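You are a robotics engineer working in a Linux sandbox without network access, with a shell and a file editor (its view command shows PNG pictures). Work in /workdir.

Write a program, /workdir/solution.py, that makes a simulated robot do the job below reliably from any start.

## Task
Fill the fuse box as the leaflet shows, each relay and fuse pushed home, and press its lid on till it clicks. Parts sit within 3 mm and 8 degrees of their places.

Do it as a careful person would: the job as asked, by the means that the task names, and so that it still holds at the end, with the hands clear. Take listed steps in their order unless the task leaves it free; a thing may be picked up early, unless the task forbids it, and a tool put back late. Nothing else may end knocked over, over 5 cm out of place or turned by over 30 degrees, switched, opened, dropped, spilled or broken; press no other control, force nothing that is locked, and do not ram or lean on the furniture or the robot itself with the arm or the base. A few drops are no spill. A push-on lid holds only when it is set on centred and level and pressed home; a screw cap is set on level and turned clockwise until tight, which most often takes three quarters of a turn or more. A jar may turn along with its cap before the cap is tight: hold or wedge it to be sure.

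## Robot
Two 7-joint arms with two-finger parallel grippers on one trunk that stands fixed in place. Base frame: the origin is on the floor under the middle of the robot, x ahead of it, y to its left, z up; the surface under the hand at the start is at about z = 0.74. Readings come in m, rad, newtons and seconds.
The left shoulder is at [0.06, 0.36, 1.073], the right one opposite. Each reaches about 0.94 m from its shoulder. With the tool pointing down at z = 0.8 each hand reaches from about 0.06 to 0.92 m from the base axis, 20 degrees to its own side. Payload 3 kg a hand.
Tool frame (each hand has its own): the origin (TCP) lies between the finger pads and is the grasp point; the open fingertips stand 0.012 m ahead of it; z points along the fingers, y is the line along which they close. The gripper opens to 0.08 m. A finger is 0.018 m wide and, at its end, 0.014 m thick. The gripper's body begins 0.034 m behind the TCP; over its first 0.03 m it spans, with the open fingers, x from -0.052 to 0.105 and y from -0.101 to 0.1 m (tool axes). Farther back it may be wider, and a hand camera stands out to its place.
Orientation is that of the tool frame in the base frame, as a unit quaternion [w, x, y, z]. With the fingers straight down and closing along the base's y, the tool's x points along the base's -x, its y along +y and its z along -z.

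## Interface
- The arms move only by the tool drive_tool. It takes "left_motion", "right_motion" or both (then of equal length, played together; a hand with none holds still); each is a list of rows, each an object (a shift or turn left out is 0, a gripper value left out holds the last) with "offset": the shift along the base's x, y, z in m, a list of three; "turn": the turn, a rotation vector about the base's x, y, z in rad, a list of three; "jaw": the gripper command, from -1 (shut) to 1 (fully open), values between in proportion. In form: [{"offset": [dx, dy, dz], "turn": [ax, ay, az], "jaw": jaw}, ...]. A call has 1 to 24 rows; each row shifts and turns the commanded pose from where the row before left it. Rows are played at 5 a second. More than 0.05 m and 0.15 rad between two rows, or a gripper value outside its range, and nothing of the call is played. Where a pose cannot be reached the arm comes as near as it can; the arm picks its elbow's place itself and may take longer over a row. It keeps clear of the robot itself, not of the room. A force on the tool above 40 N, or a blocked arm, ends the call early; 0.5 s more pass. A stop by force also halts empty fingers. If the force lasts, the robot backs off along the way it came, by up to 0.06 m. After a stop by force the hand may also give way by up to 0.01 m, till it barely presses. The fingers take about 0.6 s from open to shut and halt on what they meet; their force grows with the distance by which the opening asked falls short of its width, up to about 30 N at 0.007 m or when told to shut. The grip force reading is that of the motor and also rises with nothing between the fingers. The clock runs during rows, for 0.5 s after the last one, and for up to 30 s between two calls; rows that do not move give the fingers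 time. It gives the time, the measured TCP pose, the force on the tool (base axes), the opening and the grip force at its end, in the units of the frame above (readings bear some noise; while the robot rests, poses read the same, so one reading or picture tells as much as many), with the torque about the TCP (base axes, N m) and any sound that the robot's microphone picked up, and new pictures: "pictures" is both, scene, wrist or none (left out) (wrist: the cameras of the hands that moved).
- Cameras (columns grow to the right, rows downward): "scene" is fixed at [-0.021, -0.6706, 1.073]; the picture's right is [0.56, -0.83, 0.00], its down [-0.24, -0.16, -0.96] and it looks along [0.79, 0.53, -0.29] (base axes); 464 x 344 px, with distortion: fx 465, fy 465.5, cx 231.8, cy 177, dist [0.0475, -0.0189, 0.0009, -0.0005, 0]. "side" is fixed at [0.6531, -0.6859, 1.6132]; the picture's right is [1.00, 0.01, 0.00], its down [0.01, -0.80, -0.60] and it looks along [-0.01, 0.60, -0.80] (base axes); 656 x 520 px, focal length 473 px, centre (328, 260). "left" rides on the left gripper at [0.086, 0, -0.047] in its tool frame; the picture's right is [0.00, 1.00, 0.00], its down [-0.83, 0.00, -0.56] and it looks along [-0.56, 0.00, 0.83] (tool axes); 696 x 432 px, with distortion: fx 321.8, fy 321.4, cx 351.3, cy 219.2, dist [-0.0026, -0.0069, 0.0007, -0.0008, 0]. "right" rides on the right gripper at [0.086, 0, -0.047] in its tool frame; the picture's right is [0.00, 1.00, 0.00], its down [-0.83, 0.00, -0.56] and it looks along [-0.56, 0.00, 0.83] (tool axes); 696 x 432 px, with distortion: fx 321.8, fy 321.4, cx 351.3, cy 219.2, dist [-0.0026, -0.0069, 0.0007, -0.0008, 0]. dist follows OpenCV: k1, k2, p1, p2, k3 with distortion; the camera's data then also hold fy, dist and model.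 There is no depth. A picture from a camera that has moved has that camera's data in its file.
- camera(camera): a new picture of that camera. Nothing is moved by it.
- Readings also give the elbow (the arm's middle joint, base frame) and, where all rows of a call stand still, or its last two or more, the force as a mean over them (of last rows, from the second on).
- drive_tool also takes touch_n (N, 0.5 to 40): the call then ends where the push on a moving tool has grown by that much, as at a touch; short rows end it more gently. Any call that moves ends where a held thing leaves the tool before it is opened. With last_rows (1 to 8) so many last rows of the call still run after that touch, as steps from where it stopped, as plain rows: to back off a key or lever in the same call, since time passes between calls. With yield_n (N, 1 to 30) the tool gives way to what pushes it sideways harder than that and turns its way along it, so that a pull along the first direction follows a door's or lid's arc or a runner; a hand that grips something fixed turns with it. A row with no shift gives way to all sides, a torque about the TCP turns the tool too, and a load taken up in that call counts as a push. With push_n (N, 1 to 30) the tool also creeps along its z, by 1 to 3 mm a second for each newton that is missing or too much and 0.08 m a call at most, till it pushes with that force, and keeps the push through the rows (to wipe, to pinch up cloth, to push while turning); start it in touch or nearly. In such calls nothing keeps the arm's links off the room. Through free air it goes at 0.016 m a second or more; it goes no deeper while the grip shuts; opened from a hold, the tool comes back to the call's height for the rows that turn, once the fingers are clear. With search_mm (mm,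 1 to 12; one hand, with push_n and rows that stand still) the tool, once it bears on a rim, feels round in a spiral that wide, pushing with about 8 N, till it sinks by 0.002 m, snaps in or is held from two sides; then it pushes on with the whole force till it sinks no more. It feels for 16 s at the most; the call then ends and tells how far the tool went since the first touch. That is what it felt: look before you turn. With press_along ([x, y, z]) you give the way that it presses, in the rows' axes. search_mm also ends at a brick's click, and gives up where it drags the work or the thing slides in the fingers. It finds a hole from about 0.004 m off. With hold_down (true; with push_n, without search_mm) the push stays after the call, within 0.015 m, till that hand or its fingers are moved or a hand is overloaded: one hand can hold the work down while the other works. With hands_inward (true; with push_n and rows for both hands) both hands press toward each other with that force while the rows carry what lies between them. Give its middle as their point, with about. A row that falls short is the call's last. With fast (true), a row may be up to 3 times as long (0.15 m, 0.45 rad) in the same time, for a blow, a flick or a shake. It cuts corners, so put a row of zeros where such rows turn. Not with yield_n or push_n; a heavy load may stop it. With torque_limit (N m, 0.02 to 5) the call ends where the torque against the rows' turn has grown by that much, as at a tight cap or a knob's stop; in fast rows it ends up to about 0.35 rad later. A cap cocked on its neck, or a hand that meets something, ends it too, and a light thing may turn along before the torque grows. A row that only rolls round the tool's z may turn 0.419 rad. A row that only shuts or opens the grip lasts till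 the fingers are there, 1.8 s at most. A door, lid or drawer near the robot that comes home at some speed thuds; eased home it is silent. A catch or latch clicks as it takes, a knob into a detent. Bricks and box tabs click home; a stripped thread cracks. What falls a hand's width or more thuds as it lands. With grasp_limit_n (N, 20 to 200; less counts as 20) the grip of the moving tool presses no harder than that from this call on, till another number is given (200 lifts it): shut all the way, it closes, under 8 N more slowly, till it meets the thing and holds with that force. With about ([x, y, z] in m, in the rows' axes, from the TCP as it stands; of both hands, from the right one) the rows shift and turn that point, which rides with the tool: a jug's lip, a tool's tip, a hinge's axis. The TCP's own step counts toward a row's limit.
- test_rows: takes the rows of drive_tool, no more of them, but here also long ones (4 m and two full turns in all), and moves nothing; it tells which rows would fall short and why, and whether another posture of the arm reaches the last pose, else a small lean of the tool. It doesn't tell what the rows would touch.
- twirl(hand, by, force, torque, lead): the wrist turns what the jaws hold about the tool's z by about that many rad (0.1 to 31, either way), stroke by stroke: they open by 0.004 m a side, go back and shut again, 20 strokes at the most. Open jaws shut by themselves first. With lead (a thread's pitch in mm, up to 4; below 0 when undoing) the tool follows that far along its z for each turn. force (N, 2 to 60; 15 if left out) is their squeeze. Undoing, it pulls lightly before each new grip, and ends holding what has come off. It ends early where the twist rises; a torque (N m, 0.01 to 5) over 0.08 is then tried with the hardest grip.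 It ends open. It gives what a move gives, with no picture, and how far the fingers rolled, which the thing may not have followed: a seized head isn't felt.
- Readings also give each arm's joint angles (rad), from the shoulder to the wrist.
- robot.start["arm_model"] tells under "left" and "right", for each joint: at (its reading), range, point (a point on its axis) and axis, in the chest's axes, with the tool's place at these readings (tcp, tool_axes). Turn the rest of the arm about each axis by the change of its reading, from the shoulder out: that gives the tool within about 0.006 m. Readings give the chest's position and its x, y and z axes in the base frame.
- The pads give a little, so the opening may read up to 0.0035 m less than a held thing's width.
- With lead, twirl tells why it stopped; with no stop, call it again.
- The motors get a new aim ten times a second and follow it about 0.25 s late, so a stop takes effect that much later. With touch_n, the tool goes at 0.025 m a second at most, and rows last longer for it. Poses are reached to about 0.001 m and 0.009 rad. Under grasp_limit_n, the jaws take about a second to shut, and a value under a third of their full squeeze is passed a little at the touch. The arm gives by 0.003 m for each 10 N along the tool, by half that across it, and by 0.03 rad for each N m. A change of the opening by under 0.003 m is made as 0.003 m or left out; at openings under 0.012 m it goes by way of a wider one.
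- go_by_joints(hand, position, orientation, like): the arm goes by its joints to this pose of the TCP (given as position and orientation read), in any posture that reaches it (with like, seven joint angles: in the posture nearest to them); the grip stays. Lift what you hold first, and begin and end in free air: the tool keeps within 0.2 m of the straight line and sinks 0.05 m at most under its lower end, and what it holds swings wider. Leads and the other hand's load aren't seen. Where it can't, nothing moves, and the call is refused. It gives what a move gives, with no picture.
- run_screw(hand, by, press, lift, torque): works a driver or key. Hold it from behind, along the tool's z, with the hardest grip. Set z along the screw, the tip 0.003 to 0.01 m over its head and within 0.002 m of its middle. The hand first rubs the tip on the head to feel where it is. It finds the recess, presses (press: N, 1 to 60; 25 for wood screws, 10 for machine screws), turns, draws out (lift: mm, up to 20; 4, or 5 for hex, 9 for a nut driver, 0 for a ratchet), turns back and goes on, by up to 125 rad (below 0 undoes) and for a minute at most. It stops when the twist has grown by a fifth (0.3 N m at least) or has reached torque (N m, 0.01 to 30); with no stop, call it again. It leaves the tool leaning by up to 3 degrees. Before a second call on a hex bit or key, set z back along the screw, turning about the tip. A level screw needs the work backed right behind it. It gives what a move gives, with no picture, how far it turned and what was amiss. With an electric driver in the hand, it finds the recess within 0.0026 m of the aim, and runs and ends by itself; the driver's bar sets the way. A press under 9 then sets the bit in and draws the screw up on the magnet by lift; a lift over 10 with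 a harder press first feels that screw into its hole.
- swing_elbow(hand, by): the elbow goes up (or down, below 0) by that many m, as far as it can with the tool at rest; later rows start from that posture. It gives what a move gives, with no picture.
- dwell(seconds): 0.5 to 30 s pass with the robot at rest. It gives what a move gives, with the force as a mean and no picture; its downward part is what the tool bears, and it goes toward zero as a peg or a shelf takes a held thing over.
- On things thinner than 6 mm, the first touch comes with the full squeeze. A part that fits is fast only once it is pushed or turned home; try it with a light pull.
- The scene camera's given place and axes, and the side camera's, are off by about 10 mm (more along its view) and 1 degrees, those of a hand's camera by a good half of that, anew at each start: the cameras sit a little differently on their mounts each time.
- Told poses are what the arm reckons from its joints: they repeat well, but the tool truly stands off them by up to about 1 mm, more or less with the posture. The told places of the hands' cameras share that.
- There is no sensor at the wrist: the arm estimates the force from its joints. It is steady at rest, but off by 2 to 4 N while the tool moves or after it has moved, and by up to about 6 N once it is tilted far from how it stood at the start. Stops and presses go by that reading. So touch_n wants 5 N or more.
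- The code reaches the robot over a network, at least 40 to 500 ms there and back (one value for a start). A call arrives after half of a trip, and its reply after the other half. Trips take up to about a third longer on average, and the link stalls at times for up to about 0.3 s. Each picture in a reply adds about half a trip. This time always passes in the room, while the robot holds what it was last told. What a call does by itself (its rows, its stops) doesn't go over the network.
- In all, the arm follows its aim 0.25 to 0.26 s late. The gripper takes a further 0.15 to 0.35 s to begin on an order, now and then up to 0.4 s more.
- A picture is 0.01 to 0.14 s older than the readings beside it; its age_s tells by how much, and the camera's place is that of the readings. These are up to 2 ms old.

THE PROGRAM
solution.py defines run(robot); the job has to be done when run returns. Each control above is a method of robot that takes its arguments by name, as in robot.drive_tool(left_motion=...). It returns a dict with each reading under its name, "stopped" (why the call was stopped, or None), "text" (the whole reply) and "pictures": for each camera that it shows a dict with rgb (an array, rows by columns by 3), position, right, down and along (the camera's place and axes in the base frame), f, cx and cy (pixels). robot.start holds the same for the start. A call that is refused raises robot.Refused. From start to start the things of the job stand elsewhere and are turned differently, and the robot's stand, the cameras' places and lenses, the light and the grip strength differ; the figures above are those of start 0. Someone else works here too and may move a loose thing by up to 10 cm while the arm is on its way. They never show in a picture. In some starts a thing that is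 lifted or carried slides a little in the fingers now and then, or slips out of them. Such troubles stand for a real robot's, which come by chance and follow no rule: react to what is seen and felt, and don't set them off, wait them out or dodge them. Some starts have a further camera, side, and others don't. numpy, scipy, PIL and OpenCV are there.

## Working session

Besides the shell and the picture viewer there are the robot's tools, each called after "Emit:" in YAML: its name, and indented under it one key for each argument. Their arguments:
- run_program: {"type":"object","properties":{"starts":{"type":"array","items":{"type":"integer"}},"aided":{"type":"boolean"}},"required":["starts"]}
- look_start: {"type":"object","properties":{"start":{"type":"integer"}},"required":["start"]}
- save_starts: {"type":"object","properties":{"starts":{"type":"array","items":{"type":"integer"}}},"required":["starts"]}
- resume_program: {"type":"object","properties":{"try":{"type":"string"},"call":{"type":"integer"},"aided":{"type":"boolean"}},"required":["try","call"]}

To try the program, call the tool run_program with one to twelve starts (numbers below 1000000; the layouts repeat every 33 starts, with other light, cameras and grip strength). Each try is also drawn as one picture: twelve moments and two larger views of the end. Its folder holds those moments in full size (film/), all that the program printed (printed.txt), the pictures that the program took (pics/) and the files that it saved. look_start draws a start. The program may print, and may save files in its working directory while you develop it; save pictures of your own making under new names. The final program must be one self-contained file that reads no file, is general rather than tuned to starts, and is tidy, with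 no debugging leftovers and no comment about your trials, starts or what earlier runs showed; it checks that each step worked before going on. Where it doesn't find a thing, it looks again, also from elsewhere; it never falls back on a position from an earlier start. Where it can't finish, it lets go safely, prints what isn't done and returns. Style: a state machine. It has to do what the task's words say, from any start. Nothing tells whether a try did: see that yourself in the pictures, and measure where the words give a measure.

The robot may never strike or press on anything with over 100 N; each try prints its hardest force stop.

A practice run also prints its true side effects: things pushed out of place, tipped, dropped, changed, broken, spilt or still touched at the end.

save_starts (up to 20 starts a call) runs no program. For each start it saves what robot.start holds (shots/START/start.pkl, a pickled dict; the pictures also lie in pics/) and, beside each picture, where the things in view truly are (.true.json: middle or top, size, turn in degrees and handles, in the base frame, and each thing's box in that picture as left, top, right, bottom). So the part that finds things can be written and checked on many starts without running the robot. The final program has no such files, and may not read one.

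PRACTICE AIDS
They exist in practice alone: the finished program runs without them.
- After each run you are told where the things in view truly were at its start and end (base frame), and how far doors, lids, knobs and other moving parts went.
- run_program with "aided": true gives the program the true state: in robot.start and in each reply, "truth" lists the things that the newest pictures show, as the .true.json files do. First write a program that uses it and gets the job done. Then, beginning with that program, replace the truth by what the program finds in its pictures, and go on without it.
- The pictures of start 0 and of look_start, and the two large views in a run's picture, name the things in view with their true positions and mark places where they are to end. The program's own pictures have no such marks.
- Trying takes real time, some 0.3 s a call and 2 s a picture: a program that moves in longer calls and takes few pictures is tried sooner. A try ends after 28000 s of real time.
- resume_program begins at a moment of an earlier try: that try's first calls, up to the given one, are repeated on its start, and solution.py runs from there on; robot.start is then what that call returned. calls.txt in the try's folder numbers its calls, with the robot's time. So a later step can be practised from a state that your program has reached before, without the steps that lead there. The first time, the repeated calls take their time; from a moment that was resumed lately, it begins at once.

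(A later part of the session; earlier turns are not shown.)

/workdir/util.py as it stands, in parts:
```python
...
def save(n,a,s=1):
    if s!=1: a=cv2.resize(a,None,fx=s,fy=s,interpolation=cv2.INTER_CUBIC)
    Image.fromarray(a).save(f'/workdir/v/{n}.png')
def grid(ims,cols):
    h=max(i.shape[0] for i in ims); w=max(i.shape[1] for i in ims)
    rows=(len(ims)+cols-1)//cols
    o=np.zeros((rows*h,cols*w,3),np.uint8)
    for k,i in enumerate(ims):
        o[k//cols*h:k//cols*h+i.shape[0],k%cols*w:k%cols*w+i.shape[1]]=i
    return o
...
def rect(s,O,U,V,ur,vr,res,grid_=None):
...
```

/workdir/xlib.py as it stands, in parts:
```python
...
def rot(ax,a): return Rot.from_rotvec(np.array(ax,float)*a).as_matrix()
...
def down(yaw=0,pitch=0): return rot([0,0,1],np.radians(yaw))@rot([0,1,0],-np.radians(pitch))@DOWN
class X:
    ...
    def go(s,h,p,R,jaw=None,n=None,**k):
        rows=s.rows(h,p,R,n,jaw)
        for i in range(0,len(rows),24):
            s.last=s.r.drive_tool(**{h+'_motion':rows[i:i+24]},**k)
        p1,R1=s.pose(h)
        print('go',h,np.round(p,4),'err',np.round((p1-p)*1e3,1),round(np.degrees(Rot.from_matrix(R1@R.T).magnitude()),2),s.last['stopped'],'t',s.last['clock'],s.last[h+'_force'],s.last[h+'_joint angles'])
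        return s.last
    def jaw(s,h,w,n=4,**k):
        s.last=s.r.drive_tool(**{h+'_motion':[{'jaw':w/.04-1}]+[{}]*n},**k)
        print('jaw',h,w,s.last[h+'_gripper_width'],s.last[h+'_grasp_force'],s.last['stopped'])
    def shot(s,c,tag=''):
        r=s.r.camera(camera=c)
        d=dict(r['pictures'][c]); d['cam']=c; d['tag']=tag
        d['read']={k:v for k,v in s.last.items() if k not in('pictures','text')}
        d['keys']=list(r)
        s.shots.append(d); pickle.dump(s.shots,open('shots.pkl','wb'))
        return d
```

View /workdir/v/a.png

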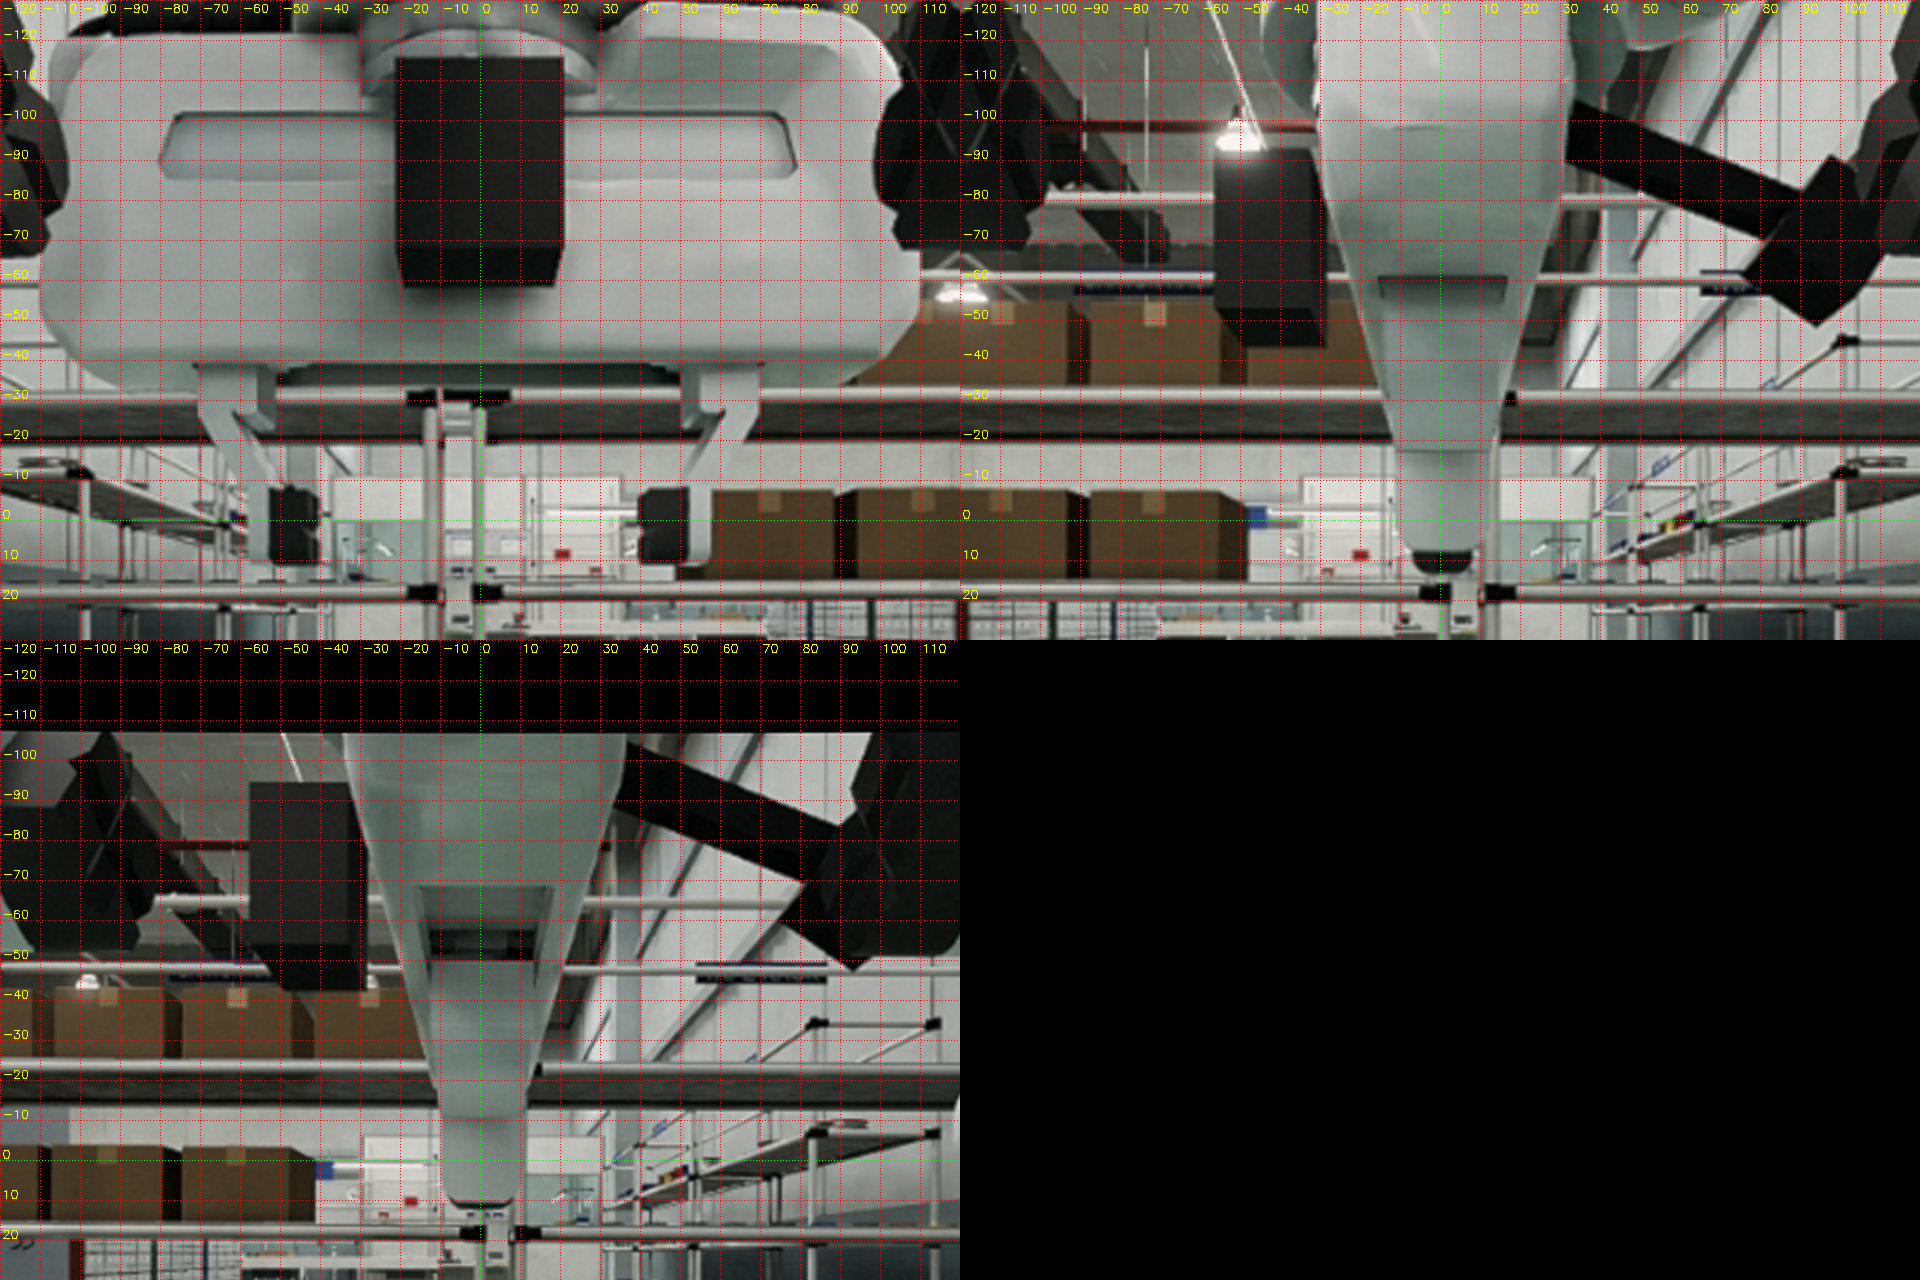

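```bash
cd /workdir; python3 -c "
from util import *
S=pickle.load(open('runs/003_start0/shots.pkl','rb'))
o=[]
for s in S[5:9]:
    o.append(rect(s,[0.64,-0.05,0.775],[0,-1,0],[-1,0,0],(-.12,.12),(-.09,.09),.00025,.01))
save('a',grid(o,2))
"
```

```text
(no output)
```

View /workdir/v/a.png

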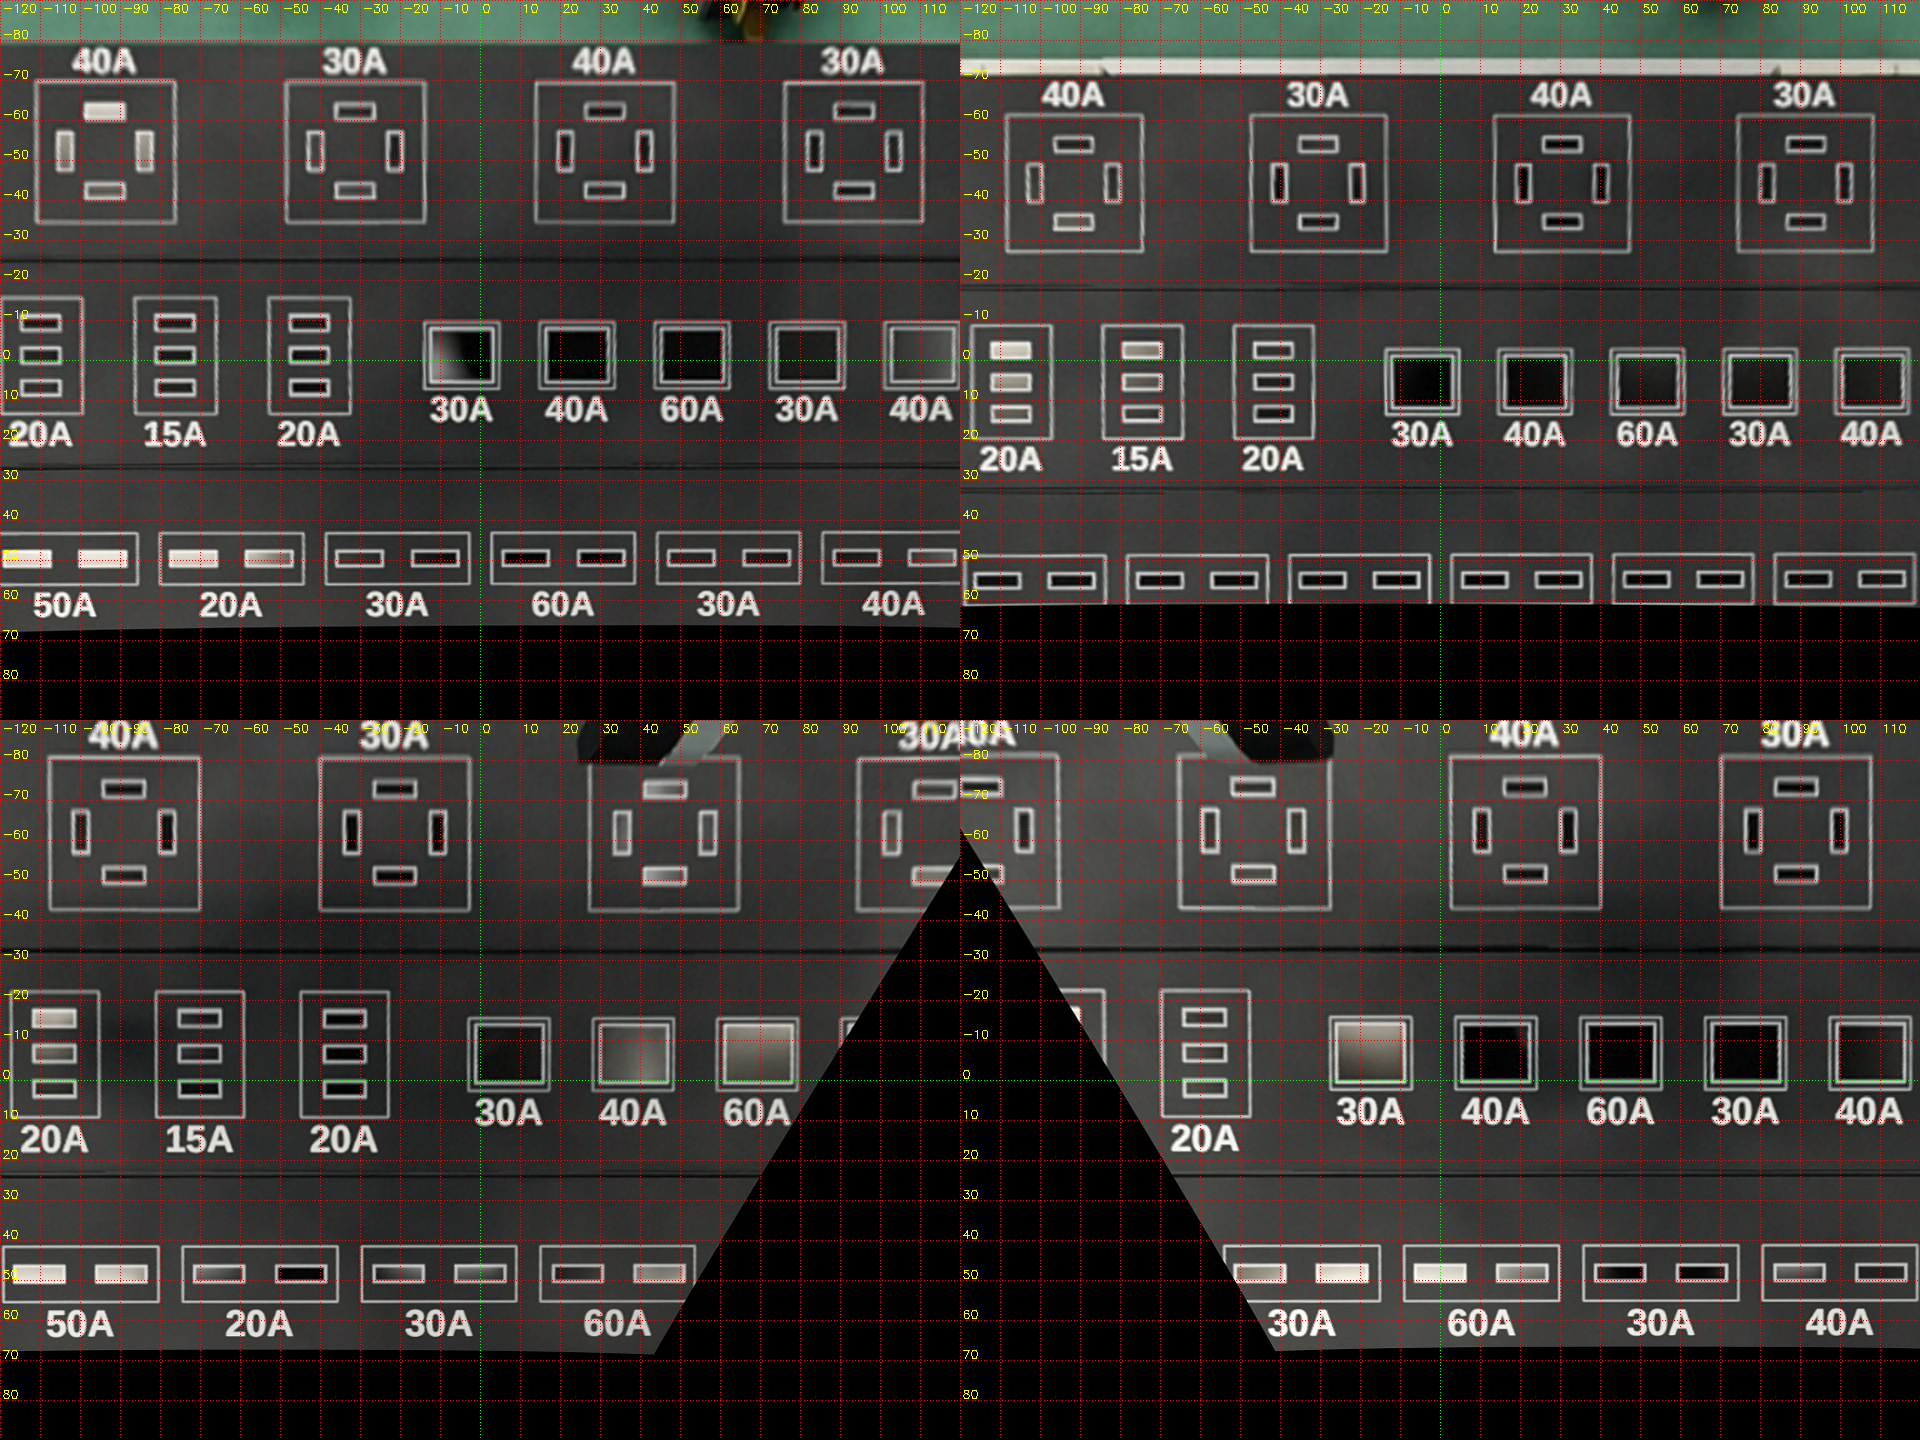

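```bash
cd /workdir; cat >> xlib.py <<'E'
CAMP=np.array([0.086,0,-0.047]); ALONG=np.array([-0.5635,0,0.8261])
def aim(target,R,dist,off=0):
    # TCP position so that the camera looks at target from dist
    a=rot([0,1,0],np.radians(-off))@ALONG
    return np.array(target)-R@(CAMP+a*dist)
E
cat xlib.py > solution.py; cat >> solution.py <<'E'
def run(robot):
    x=X(robot)
    x.go('left',[0.45,0.4,1.05],down())
    x.go('right',[0.5,-0.2,1.0],down())
    for d in (0,0,0,0.0003,0.0003,0.0003,0.0005,0.0005,0.001,0.001,-0.0005,-0.0005,-0.0005,-0.001,0,0):
        x.last=robot.drive_tool(right_motion=[{'offset':[d,0,0]}])
        print(d,x.last['right_position'],x.last['right_force'],x.last['clock'])
    C=[0.635,-0.05,0.792]
    for h,s in (('right',1),('left',-1)):
        for yaw,pit,roll,d in ((0,0,0,.2),(0,-20,0,.19),(45,0,0,.19),(90,0,0,.2),(90,-25,0,.2),(90,15,0,.2),(45,-10,20,.2),(-45,0,0,.2),(0,15,0,.2),(0,0,0,.3)):
            R=down(s*yaw,pit)@rot([1,0,0],np.radians(roll*s))
            x.go(h,aim(C,R,d,5),R); x.shot(h,'box')
        x.go(h,[0.45,-s*0.35,1.0],down())
        x.go(h,[0.45,-s*0.35,0.85],down(0,-20))
        for w in (0.08,0.05,0.025,0.0):
            x.jaw(h,w); x.shot(h,'fing')
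        x.jaw(h,0.08)
        x.go(h,[0.45,-s*0.4,1.05],down())
E
```

```text
(no output)
```

Emit:
run_program:
  starts: [0,1,2,3]

```text
start 0: the program ran to its end; ended at 127 s after 82 calls; force stops 0; side effects: none; picture: runs/005_start0/film.png
truly, at the start (base frame, m): square relay middle [0.673, 0.345, 0.754], turned -75.0 degrees; square relay middle [0.764, -0.128, 0.754], turned -171.0 degrees; square relay middle [0.738, 0.312, 0.754], turned 67.0 degrees; square relay middle [0.785, 0.008, 0.754], turned -113.0 degrees; narrow relay middle [0.786, 0.143, 0.748], turned -112.0 degrees; narrow relay middle [0.492, -0.003, 0.748], turned 152.0 degrees; narrow relay middle [0.696, 0.102, 0.752], turned -165.0 degrees; cartridge fuse middle [0.438, -0.225, 0.746], turned -131.0 degrees; cartridge fuse middle [0.503, -0.127, 0.746], turned 102.0 degrees; cartridge fuse middle [0.507, -0.22, 0.746], turned 65.0 degrees; cartridge fuse middle [0.755, -0.386, 0.746], turned -73.0 degrees; cartridge fuse middle [0.547, -0.311, 0.746], turned -68.0 degrees; maxi fuse middle [0.731, -0.467, 0.744], turned -91.0 degrees; maxi fuse middle [0.781, -0.201, 0.744], turned -99.0 degrees; maxi fuse middle [0.624, -0.206, 0.747], turned 90.0 degrees; maxi fuse middle [0.658, -0.46, 0.744], turned 88.0 degrees
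truly, at the end (base frame, m): square relay middle [0.673, 0.345, 0.754], turned -75.0 degrees; square relay middle [0.764, -0.128, 0.754], turned -171.0 degrees; square relay middle [0.738, 0.312, 0.754], turned 67.0 degrees; square relay middle [0.785, 0.008, 0.754], turned -113.0 degrees; narrow relay middle [0.786, 0.143, 0.748], turned -112.0 degrees; narrow relay middle [0.492, -0.003, 0.748], turned 152.0 degrees; narrow relay middle [0.696, 0.102, 0.752], turned -165.0 degrees; cartridge fuse middle [0.438, -0.225, 0.746], turned -131.0 degrees; cartridge fuse middle [0.503, -0.127, 0.746], turned 102.0 degrees; cartridge fuse middle [0.507, -0.22, 0.746], turned 65.0 degrees; cartridge fuse middle [0.755, -0.386, 0.746], turned -73.0 degrees; cartridge fuse middle [0.547, -0.311, 0.746], turned -68.0 degrees; maxi fuse middle [0.731, -0.467, 0.744], turned -91.0 degrees; maxi fuse middle [0.781, -0.201, 0.744], turned -99.0 degrees; maxi fuse middle [0.624, -0.206, 0.747], turned 90.0 degrees; maxi fuse middle [0.658, -0.46, 0.744], turned 88.0 degrees
, 0.857, 0.607]
go right [ 0.45 -0.35  1.  ] err [1.3 0.4 0.4] 0.11 None t 52.7 [0.2, 0.0, 2.1] [0.141, -0.38, -0.117, 2.665, -0.058, 0.855, 0.072]
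go right [ 0.45 -0.35  0.85] err [-0.6 -0.5  1.1] 0.18 None t 55.1 [-0.3, 1.9, 1.0] [0.15, 0.133, -0.126, 2.519, 0.033, 0.84, -0.005]
jaw right 0.08 0.08 0.1 None
jaw right 0.05 0.0499 0.0 None
jaw right 0.025 0.0249 0.0 None
jaw right 0.0 0.0 23.6 None
jaw right 0.08 0.08 0.1 None
go right [ 0.45 -0.4   1.05] err [-0.1 -0.8 -0.1] 0.43 None t 71.2 [0.0, -0.9, 1.8] [0.072, -0.457, -0.168, 2.585, -0.091, 1.016, -0.031]
go left [ 0.5943 -0.05    0.8998] err [-0.9  1.8  0.6] 0.11 None t 75.5 [0.6, -0.3, 1.2] [0.531, 0.571, 0.14, 1.716, -0.098, 0.862, 0.71]
go left [ 0.6369 -0.05    0.8977] err [-0.6 -0.2 -0. ] 0.25 None t 77.7 [1.1, 1.3, -0.1] [0.452, 0.906, 0.19, 1.112, 0.04, 1.422, 0.583]
go left [ 0.6107 -0.0257  0.892 ] err [ 0.4  0.4 -0.3] 0.51 None t 80.6 [0.1, -1.2, 1.8] [0.38, 0.602, 0.264, 1.705, -0.195, 0.867, -0.054]
go left [ 0.635  -0.0093  0.8998] err [-0.3 -1.7  0.5] 0.16 None t 84.3 [-1.4, -0.3, -0.3] [0.239, 0.642, 0.394, 1.649, -0.298, 0.909, -0.824]
go left [ 0.635  -0.0587  0.9069] err [-0.1  0.6 -1.1] 0.28 None t 87.3 [0.0, 1.4, 1.1] [0.567, 0.911, 0.246, 1.1, -0.508, 1.48, -0.689]
go left [0.635  0.0172 0.8856] err [ 0.2 -0.6 -0.5] 0.53 None t 90.7 [0.4, -0.8, 0.5] [0.01, 0.621, 0.536, 1.838, -0.106, 0.648, -1.051]
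go left [ 0.593  -0.0602  0.8988] err [-0.1  0.3  1.2] 0.44 None t 93.8 [0.2, 0.6, 1.8] [0.675, 0.681, 0.099, 1.511, -0.459, 1.159, 0.178]
go left [ 0.6062 -0.0788  0.8998] err [-0.7 -0.8 -0.3] 0.08 None t 98.0 [1.6, -0.7, 0.0] [0.698, 0.653, -0.024, 1.571, 0.017, 0.918, 1.45]
go left [ 0.5678 -0.05    0.8856] err [-0.2 -0.6 -0.7] 0.13 None t 100.9 [0.2, -1.3, 1.4] [0.714, 0.482, -0.021, 1.969, -0.328, 0.51, 0.969]
go left [ 0.531  -0.05    0.9772] err [0.9 0.5 0.4] 0.36 None t 103.7 [0.5, -1.0, -0.6] [0.606, 0.325, 0.119, 1.885, -0.052, 0.932, 0.749]
go left [0.45 0.35 1.  ] err [ 0.4 -0.7 -0.9] 0.28 None t 108.2 [1.1, -0.6, 0.5] [0.264, -0.389, -0.239, 2.667, -0.12, 0.86, 0.117]
go left [0.45 0.35 0.85] err [-0.7  1.1  0.4] 0.35 None t 110.6 [2.1, -0.5, 0.7] [0.29, 0.14, -0.262, 2.519, 0.052, 0.838, -0.019]
jaw left 0.08 0.08 0.0 None
jaw left 0.05 0.0499 0.1 None
jaw left 0.025 0.0249 0.1 None
jaw left 0.0 0.0 23.5 None
jaw left 0.08 0.08 0.0 None
go left [0.45 0.4  1.05] err [-0.1 -0.2  1. ] 0.43 None t 126.5 [0.3, -0.3, 0.3] [0.218, -0.476, -0.307, 2.587, -0.155, 1.018, 0.021]

start 1: the program ran to its end; ended at 104 s after 82 calls; force stops 0; side effects: none; picture: runs/005_start1/film.png
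truly, at the start (base frame, m): square relay middle [0.815, 0.24, 0.754], turned 169.0 degrees; square relay middle [0.753, 0.21, 0.754], turned -60.0 degrees; square relay middle [0.597, 0.249, 0.758], turned -90.0 degrees; square relay middle [0.787, 0.421, 0.754], turned 101.0 degrees; narrow relay middle [0.432, 0.164, 0.748], turned 133.0 degrees; narrow relay middle [0.705, 0.455, 0.75], turned 66.0 degrees; narrow relay middle [0.814, 0.317, 0.748], turned -157.0 degrees; cartridge fuse middle [0.784, 0.036, 0.746], turned -14.0 degrees; cartridge fuse middle [0.514, 0.056, 0.746], turned 115.0 degrees; cartridge fuse middle [0.772, 0.1, 0.746], turned -119.0 degrees; cartridge fuse middle [0.609, -0.053, 0.747], turned -112.0 degrees; cartridge fuse middle [0.497, 0.125, 0.746], turned -119.0 degrees; maxi fuse middle [0.749, -0.148, 0.744], turned 42.0 degrees; maxi fuse middle [0.609, -0.254, 0.746], turned -90.0 degrees; maxi fuse middle [0.42, 0.0, 0.744], turned -23.0 degrees; maxi fuse middle [0.661, -0.048, 0.749], turned 80.0 degrees
truly, at the end (base frame, m): square relay middle [0.815, 0.24, 0.754], turned 169.0 degrees; square relay middle [0.753, 0.21, 0.754], turned -60.0 degrees; square relay middle [0.597, 0.249, 0.758], turned -90.0 degrees; square relay middle [0.787, 0.421, 0.754], turned 101.0 degrees; narrow relay middle [0.432, 0.164, 0.748], turned 133.0 degrees; narrow relay middle [0.705, 0.455, 0.75], turned 66.0 degrees; narrow relay middle [0.814, 0.317, 0.748], turned -157.0 degrees; cartridge fuse middle [0.784, 0.036, 0.746], turned -14.0 degrees; cartridge fuse middle [0.514, 0.056, 0.746], turned 115.0 degrees; cartridge fuse middle [0.772, 0.1, 0.746], turned -119.0 degrees; cartridge fuse middle [0.609, -0.053, 0.747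], turned -112.0 degrees; cartridge fuse middle [0.497, 0.125, 0.746], turned -119.0 degrees; maxi fuse middle [0.749, -0.148, 0.744], turned 42.0 degrees; maxi fuse middle [0.609, -0.254, 0.746], turned -90.0 degrees; maxi fuse middle [0.42, 0.0, 0.744], turned -23.0 degrees; maxi fuse middle [0.661, -0.048, 0.749], turned 80.0 degrees
.588]
go right [ 0.45 -0.35  1.  ] err [0.3 0.  0.5] 0.26 None t 43.4 [1.2, 1.1, -1.0] [0.182, -0.387, -0.161, 2.667, -0.073, 0.86, 0.082]
go right [ 0.45 -0.35  0.85] err [ 0.5 -0.1  0. ] 0.65 None t 44.9 [0.6, 1.0, 1.0] [0.197, 0.141, -0.168, 2.513, 0.033, 0.838, 0.009]
jaw right 0.08 0.0799 0.0 None
jaw right 0.05 0.0502 0.0 None
jaw right 0.025 0.0251 0.0 None
jaw right 0.0 0.0 32.4 None
jaw right 0.08 0.0799 0.0 None
go right [ 0.45 -0.4   1.05] err [-0.5  0.1 -0.1] 0.49 None t 58.7 [0.4, 0.1, -0.2] [0.152, -0.469, -0.246, 2.588, -0.12, 1.014, -0.005]
go left [ 0.5943 -0.05    0.8998] err [ 0.8 -0.2 -0.7] 0.16 None t 62.0 [0.1, -0.2, 0.5] [0.452, 0.59, 0.232, 1.698, -0.168, 0.876, 0.756]
go left [ 0.6369 -0.05    0.8977] err [-1.   0.7  0.4] 0.47 None t 63.7 [-0.2, 0.0, 1.0] [0.396, 0.908, 0.278, 1.126, -0.023, 1.414, 0.604]
go left [ 0.6107 -0.0257  0.892 ] err [ 0.3  0.1 -0.5] 0.6 None t 66.2 [0.8, -0.1, 0.5] [0.307, 0.614, 0.351, 1.707, -0.272, 0.869, -0.012]
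go left [ 0.635  -0.0093  0.8998] err [-0.7  0.2  0.7] 0.44 None t 68.5 [-0.1, -1.1, 0.5] [0.166, 0.663, 0.482, 1.644, -0.36, 0.932, -0.787]
go left [ 0.635  -0.0587  0.9069] err [ 1.2  1.2 -1.2] 0.54 None t 71.1 [0.6, 0.2, 0.7] [0.522, 0.923, 0.321, 1.094, -0.564, 1.494, -0.665]
go left [0.635  0.0172 0.8856] err [-0.7 -2.1  0.6] 0.44 None t 73.3 [0.7, -1.9, -0.4] [-0.054, 0.644, 0.609, 1.84, -0.197, 0.648, -0.99]
go left [ 0.593  -0.0602  0.8988] err [-0.   1.4  0.1] 0.23 None t 76.2 [1.0, 0.0, 0.4] [0.609, 0.688, 0.182, 1.511, -0.513, 1.175, 0.202]
go left [ 0.6062 -0.0788  0.8998] err [-0.   0.6  0. ] 0.23 None t 79.9 [-0.2, 1.1, 0.5] [0.632, 0.653, 0.052, 1.571, -0.037, 0.922, 1.484]
go left [ 0.5678 -0.05    0.8856] err [-0.4  0.1  0.3] 0.39 None t 82.3 [1.6, -0.8, 0.5] [0.642, 0.478, 0.051, 1.97, -0.393, 0.515, 1.012]
go left [ 0.531  -0.05    0.9772] err [ 0.5 -0.6 -0.5] 0.28 None t 84.9 [0.5, -0.2, 0.0] [0.527, 0.333, 0.206, 1.878, -0.082, 0.939, 0.764]
go left [0.45 0.35 1.  ] err [-0.9 -0.7 -0.2] 0.38 None t 88.1 [0.6, -0.3, -0.1] [0.152, -0.387, -0.127, 2.672, -0.061, 0.857, 0.066]
go left [0.45 0.35 0.85] err [0.9 0.  0.1] 0.25 None t 89.7 [-0.6, -0.5, 1.0] [0.162, 0.14, -0.134, 2.513, 0.033, 0.836, 0.0]
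jaw left 0.08 0.0799 0.0 None
jaw left 0.05 0.0502 0.0 None
jaw left 0.025 0.0251 0.1 None
jaw left 0.0 0.0 31.5 None
jaw left 0.08 0.0799 0.1 None
go left [0.45 0.4  1.05] err [0.4 0.5 0.1] 0.34 None t 103.4 [1.0, -0.6, -0.6] [0.082, -0.459, -0.176, 2.587, -0.096, 1.012, -0.024]

start 2: the program ran to its end; ended at 98 s after 82 calls; force stops 0; side effects: none; picture: runs/005_start2/film.png
truly, at the start (base frame, m): square relay middle [0.445, 0.206, 0.754], turned 0.0 degrees; square relay middle [0.808, -0.125, 0.754], turned -129.0 degrees; square relay middle [0.806, 0.185, 0.754], turned 91.0 degrees; square relay middle [0.476, -0.021, 0.754], turned 21.0 degrees; narrow relay middle [0.608, 0.105, 0.753], turned -23.0 degrees; narrow relay middle [0.444, 0.109, 0.748], turned -21.0 degrees; narrow relay middle [0.618, 0.371, 0.748], turned -114.0 degrees; cartridge fuse middle [0.433, -0.13, 0.746], turned 70.0 degrees; cartridge fuse middle [0.465, -0.3, 0.746], turned 180.0 degrees; cartridge fuse middle [0.38, -0.287, 0.746], turned 180.0 degrees; cartridge fuse middle [0.758, -0.065, 0.746], turned 67.0 degrees; cartridge fuse middle [0.532, -0.105, 0.75], turned 180.0 degrees; maxi fuse middle [0.482, -0.251, 0.744], turned -178.0 degrees; maxi fuse middle [0.637, -0.427, 0.744], turned 44.0 degrees; maxi fuse middle [0.566, -0.402, 0.746], turned -166.0 degrees; maxi fuse middle [0.66, -0.196, 0.749], turned -91.0 degrees
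truly, at the end (base frame, m): square relay middle [0.445, 0.206, 0.754], turned 0.0 degrees; square relay middle [0.808, -0.125, 0.754], turned -129.0 degrees; square relay middle [0.806, 0.185, 0.754], turned 91.0 degrees; square relay middle [0.476, -0.021, 0.754], turned 21.0 degrees; narrow relay middle [0.608, 0.105, 0.753], turned -23.0 degrees; narrow relay middle [0.444, 0.109, 0.748], turned -21.0 degrees; narrow relay middle [0.618, 0.371, 0.748], turned -114.0 degrees; cartridge fuse middle [0.433, -0.13, 0.746], turned 70.0 degrees; cartridge fuse middle [0.465, -0.3, 0.746], turned 180.0 degrees; cartridge fuse middle [0.38, -0.287, 0.746], turned 180.0 degrees; cartridge fuse middle [0.758, -0.065, 0.746], turned 67.0 degrees; cartridge fuse middle [0.532, -0.105, 0.75], turned 180.0 degrees; maxi fuse middle [0.482, -0.251, 0.744], turned -178.0 degrees; maxi fuse middle [0.637, -0.427, 0.744], turned 44.0 degrees; maxi fuse middle [0.566, -0.402, 0.746], turned -166.0 degrees; maxi fuse middle [0.66, -0.196, 0.749], turned -91.0 degrees
862, 0.628]
go right [ 0.45 -0.35  1.  ] err [ 0.   0.1 -0.4] 0.36 None t 42.9 [1.3, 1.7, 1.0] [0.035, -0.384, -0.01, 2.672, -0.003, 0.85, 0.033]
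go right [ 0.45 -0.35  0.85] err [-0.4 -0.1  0.6] 0.17 None t 44.4 [-0.6, 0.8, 1.7] [0.035, 0.136, -0.012, 2.515, 0.009, 0.84, 0.014]
jaw right 0.08 0.08 0.1 None
jaw right 0.05 0.05 0.0 None
jaw right 0.025 0.025 0.0 None
jaw right 0.0 0.0 26.1 None
jaw right 0.08 0.0796 0.0 None
go right [ 0.45 -0.4   1.05] err [ 0.7  0.2 -0.2] 0.26 None t 57.5 [0.0, 0.3, 1.8] [-0.028, -0.452, -0.072, 2.59, -0.037, 1.002, -0.068]
go left [ 0.5943 -0.05    0.8998] err [-0.3  0.4  0.6] 0.2 None t 60.8 [-0.2, -0.1, -0.6] [0.494, 0.579, 0.183, 1.705, -0.131, 0.871, 0.735]
go left [ 0.6369 -0.05    0.8977] err [-0.4 -0.2 -0.2] 0.35 None t 62.3 [1.4, 0.8, -1.5] [0.428, 0.916, 0.232, 1.101, 0.009, 1.431, 0.588]
go left [ 0.6107 -0.0257  0.892 ] err [ 0.9  0.4 -0.5] 0.24 None t 64.6 [1.4, -1.2, -1.2] [0.342, 0.604, 0.305, 1.714, -0.232, 0.855, -0.035]
go left [ 0.635  -0.0093  0.8998] err [-0.7  0.1  0.8] 0.27 None t 66.8 [-0.7, -0.8, -1.0] [0.202, 0.649, 0.436, 1.648, -0.328, 0.922, -0.806]
go left [ 0.635  -0.0587  0.9069] err [ 1. -0.  0.] 0.26 None t 68.7 [0.2, 2.0, 0.2] [0.552, 0.923, 0.281, 1.082, -0.538, 1.499, -0.677]
go left [0.635  0.0172 0.8856] err [-0.4  0.3 -0.3] 0.17 None t 71.0 [-0.4, -0.6, -1.1] [-0.026, 0.63, 0.574, 1.845, -0.148, 0.641, -1.019]
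go left [ 0.593  -0.0602  0.8988] err [-0.6 -0.3 -0.3] 0.34 None t 73.5 [0.2, 0.5, -0.1] [0.642, 0.686, 0.141, 1.508, -0.483, 1.168, 0.19]
go left [ 0.6062 -0.0788  0.8998] err [ 0.6 -0.   0.4] 0.32 None t 77.0 [-0.1, 0.8, -0.9] [0.667, 0.651, 0.012, 1.571, -0.012, 0.916, 1.466]
go left [ 0.5678 -0.05    0.8856] err [-0.2 -0.2 -0.7] 0.17 None t 79.3 [0.7, -0.4, 1.3] [0.675, 0.48, 0.017, 1.969, -0.358, 0.511, 0.984]
go left [ 0.531  -0.05    0.9772] err [-0.6  0.1  0.5] 0.51 None t 80.8 [1.6, -1.3, -1.5] [0.569, 0.326, 0.162, 1.883, -0.073, 0.937, 0.764]
go left [0.45 0.35 1.  ] err [ 0.2  0.  -0.5] 0.5 None t 83.9 [0.8, -1.3, -0.5] [0.187, -0.384, -0.168, 2.667, -0.075, 0.86, 0.082]
go left [0.45 0.35 0.85] err [0.9 1.  0.1] 0.26 None t 85.3 [1.4, -1.3, -0.4] [0.204, 0.143, -0.178, 2.512, 0.04, 0.841, -0.009]
jaw left 0.08 0.08 0.0 None
jaw left 0.05 0.05 0.1 None
jaw left 0.025 0.025 0.0 None
jaw left 0.0 0.0 25.6 None
jaw left 0.08 0.08 0.1 None
go left [0.45 0.4  1.05] err [0.6 0.  0.3] 0.16 None t 98.1 [0.5, -0.4, -1.4] [0.154, -0.468, -0.244, 2.587, -0.127, 1.014, 0.003]

start 3: the program ran to its end; ended at 88 s after 82 calls; force stops 0; side effects: none; picture: runs/005_start3/film.png
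truly, at the start (base frame, m): square relay middle [0.744, 0.076, 0.754], turned 32.0 degrees; square relay middle [0.747, 0.188, 0.754], turned -90.0 degrees; square relay middle [0.512, 0.287, 0.755], turned -127.0 degrees; square relay middle [0.45, -0.013, 0.754], turned -178.0 degrees; narrow relay middle [0.637, 0.101, 0.752], turned -90.0 degrees; narrow relay middle [0.419, 0.352, 0.748], turned 92.0 degrees; narrow relay middle [0.688, 0.292, 0.748], turned -84.0 degrees; cartridge fuse middle [0.445, -0.233, 0.746], turned 20.0 degrees; cartridge fuse middle [0.491, -0.356, 0.746], turned -98.0 degrees; cartridge fuse middle [0.62, -0.435, 0.746], turned -91.0 degrees; cartridge fuse middle [0.765, -0.093, 0.746], turned 56.0 degrees; cartridge fuse middle [0.455, 0.053, 0.746], turned 164.0 degrees; maxi fuse middle [0.749, -0.15, 0.744], turned -58.0 degrees; maxi fuse middle [0.393, -0.147, 0.744], turned 176.0 degrees; maxi fuse middle [0.731, -0.213, 0.744], turned -113.0 degrees; maxi fuse middle [0.388, -0.092, 0.744], turned 162.0 degrees
truly, at the end (base frame, m): square relay middle [0.744, 0.076, 0.754], turned 32.0 degrees; square relay middle [0.747, 0.188, 0.754], turned -90.0 degrees; square relay middle [0.512, 0.287, 0.755], turned -127.0 degrees; square relay middle [0.45, -0.013, 0.754], turned -178.0 degrees; narrow relay middle [0.637, 0.101, 0.752], turned -90.0 degrees; narrow relay middle [0.419, 0.352, 0.748], turned 92.0 degrees; narrow relay middle [0.688, 0.292, 0.748], turned -84.0 degrees; cartridge fuse middle [0.445, -0.233, 0.746], turned 20.0 degrees; cartridge fuse middle [0.491, -0.356, 0.746], turned -98.0 degrees; cartridge fuse middle [0.62, -0.435, 0.746], turned -91.0 degrees; cartridge fuse middle [0.765,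 -0.093, 0.746], turned 56.0 degrees; cartridge fuse middle [0.455, 0.053, 0.746], turned 164.0 degrees; maxi fuse middle [0.749, -0.15, 0.744], turned -58.0 degrees; maxi fuse middle [0.393, -0.147, 0.744], turned 176.0 degrees; maxi fuse middle [0.731, -0.213, 0.744], turned -113.0 degrees; maxi fuse middle [0.388, -0.092, 0.744], turned 162.0 degrees
, -0.045, 0.862, 0.614]
go right [ 0.45 -0.35  1.  ] err [ 0.2 -0.2 -0.2] 0.58 None t 37.5 [0.1, 2.7, -1.5] [0.119, -0.38, -0.096, 2.665, -0.045, 0.862, 0.066]
go right [ 0.45 -0.35  0.85] err [0.8 0.4 0.2] 0.24 None t 38.8 [0.1, 2.3, 0.4] [0.131, 0.14, -0.105, 2.513, 0.031, 0.838, -0.005]
jaw right 0.08 0.08 0.0 None
jaw right 0.05 0.0499 0.0 None
jaw right 0.025 0.025 0.1 None
jaw right 0.0 0.0 31.7 None
jaw right 0.08 0.08 0.0 None
go right [ 0.45 -0.4   1.05] err [-0.7 -0.2  0.4] 0.36 None t 50.8 [1.3, 2.3, -2.2] [0.054, -0.463, -0.154, 2.59, -0.073, 1.009, -0.042]
go left [ 0.5943 -0.05    0.8998] err [ 0.1 -0.6  0. ] 0.2 None t 54.0 [-1.0, 0.7, 2.3] [0.454, 0.588, 0.232, 1.7, -0.168, 0.876, 0.754]
go left [ 0.6369 -0.05    0.8977] err [ 0.7  0.2 -0.6] 0.34 None t 55.4 [0.6, 0.0, 0.4] [0.401, 0.918, 0.274, 1.107, -0.026, 1.424, 0.611]
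go left [ 0.6107 -0.0257  0.892 ] err [-0.   0.1  0.5] 0.26 None t 57.4 [1.1, 0.7, 1.4] [0.304, 0.613, 0.354, 1.707, -0.264, 0.873, -0.016]
go left [ 0.635  -0.0093  0.8998] err [ 0.4  0.  -0.4] 0.0 None t 59.5 [-0.7, -0.2, 2.2] [0.168, 0.663, 0.48, 1.646, -0.365, 0.923, -0.787]
go left [ 0.635  -0.0587  0.9069] err [ 0.  -0.2  0.3] 0.49 None t 61.1 [0.4, -0.6, 1.3] [0.529, 0.932, 0.321, 1.073, -0.559, 1.515, -0.672]
go left [0.635  0.0172 0.8856] err [-0.2  0.7 -0.3] 0.32 None t 63.1 [-0.8, 0.6, 0.7] [-0.056, 0.642, 0.607, 1.847, -0.195, 0.641, -0.986]
go left [ 0.593  -0.0602  0.8988] err [-0.2 -1.2  0.4] 0.25 None t 65.5 [0.7, 0.7, 2.3] [0.614, 0.689, 0.18, 1.506, -0.511, 1.171, 0.201]
go left [ 0.6062 -0.0788  0.8998] err [-0.1  0.4 -0.8] 0.46 None t 68.8 [0.6, 1.2, 0.7] [0.639, 0.651, 0.045, 1.576, -0.04, 0.913, 1.491]
go left [ 0.5678 -0.05    0.8856] err [-0.2  0.4  0.3] 0.48 None t 70.9 [0.5, 0.4, 3.2] [0.642, 0.48, 0.052, 1.967, -0.389, 0.522, 0.998]
go left [ 0.531  -0.05    0.9772] err [-0.4  0.8 -0.7] 0.0 None t 72.1 [0.8, 0.1, 0.7] [0.529, 0.328, 0.202, 1.888, -0.08, 0.934, 0.768]
go left [0.45 0.35 1.  ] err [-0.1 -0.1 -0.1] 0.43 None t 75.2 [1.0, -1.0, 1.4] [0.152, -0.386, -0.127, 2.669, -0.066, 0.859, 0.082]
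go left [0.45 0.35 0.85] err [0.3 0.2 0.1] 0.27 None t 76.5 [0.6, -0.4, 1.6] [0.166, 0.14, -0.14, 2.513, 0.037, 0.841, -0.009]
jaw left 0.08 0.08 0.0 None
jaw left 0.05 0.0499 0.1 None
jaw left 0.025 0.025 0.0 None
jaw left 0.0 0.0 31.9 None
jaw left 0.08 0.0796 0.1 None
go left [0.45 0.4  1.05] err [-0.4  0.8 -0.2] 0.36 None t 88.3 [0.4, -0.1, 0.4] [0.084, -0.463, -0.18, 2.59, -0.094, 1.011, -0.023]
```

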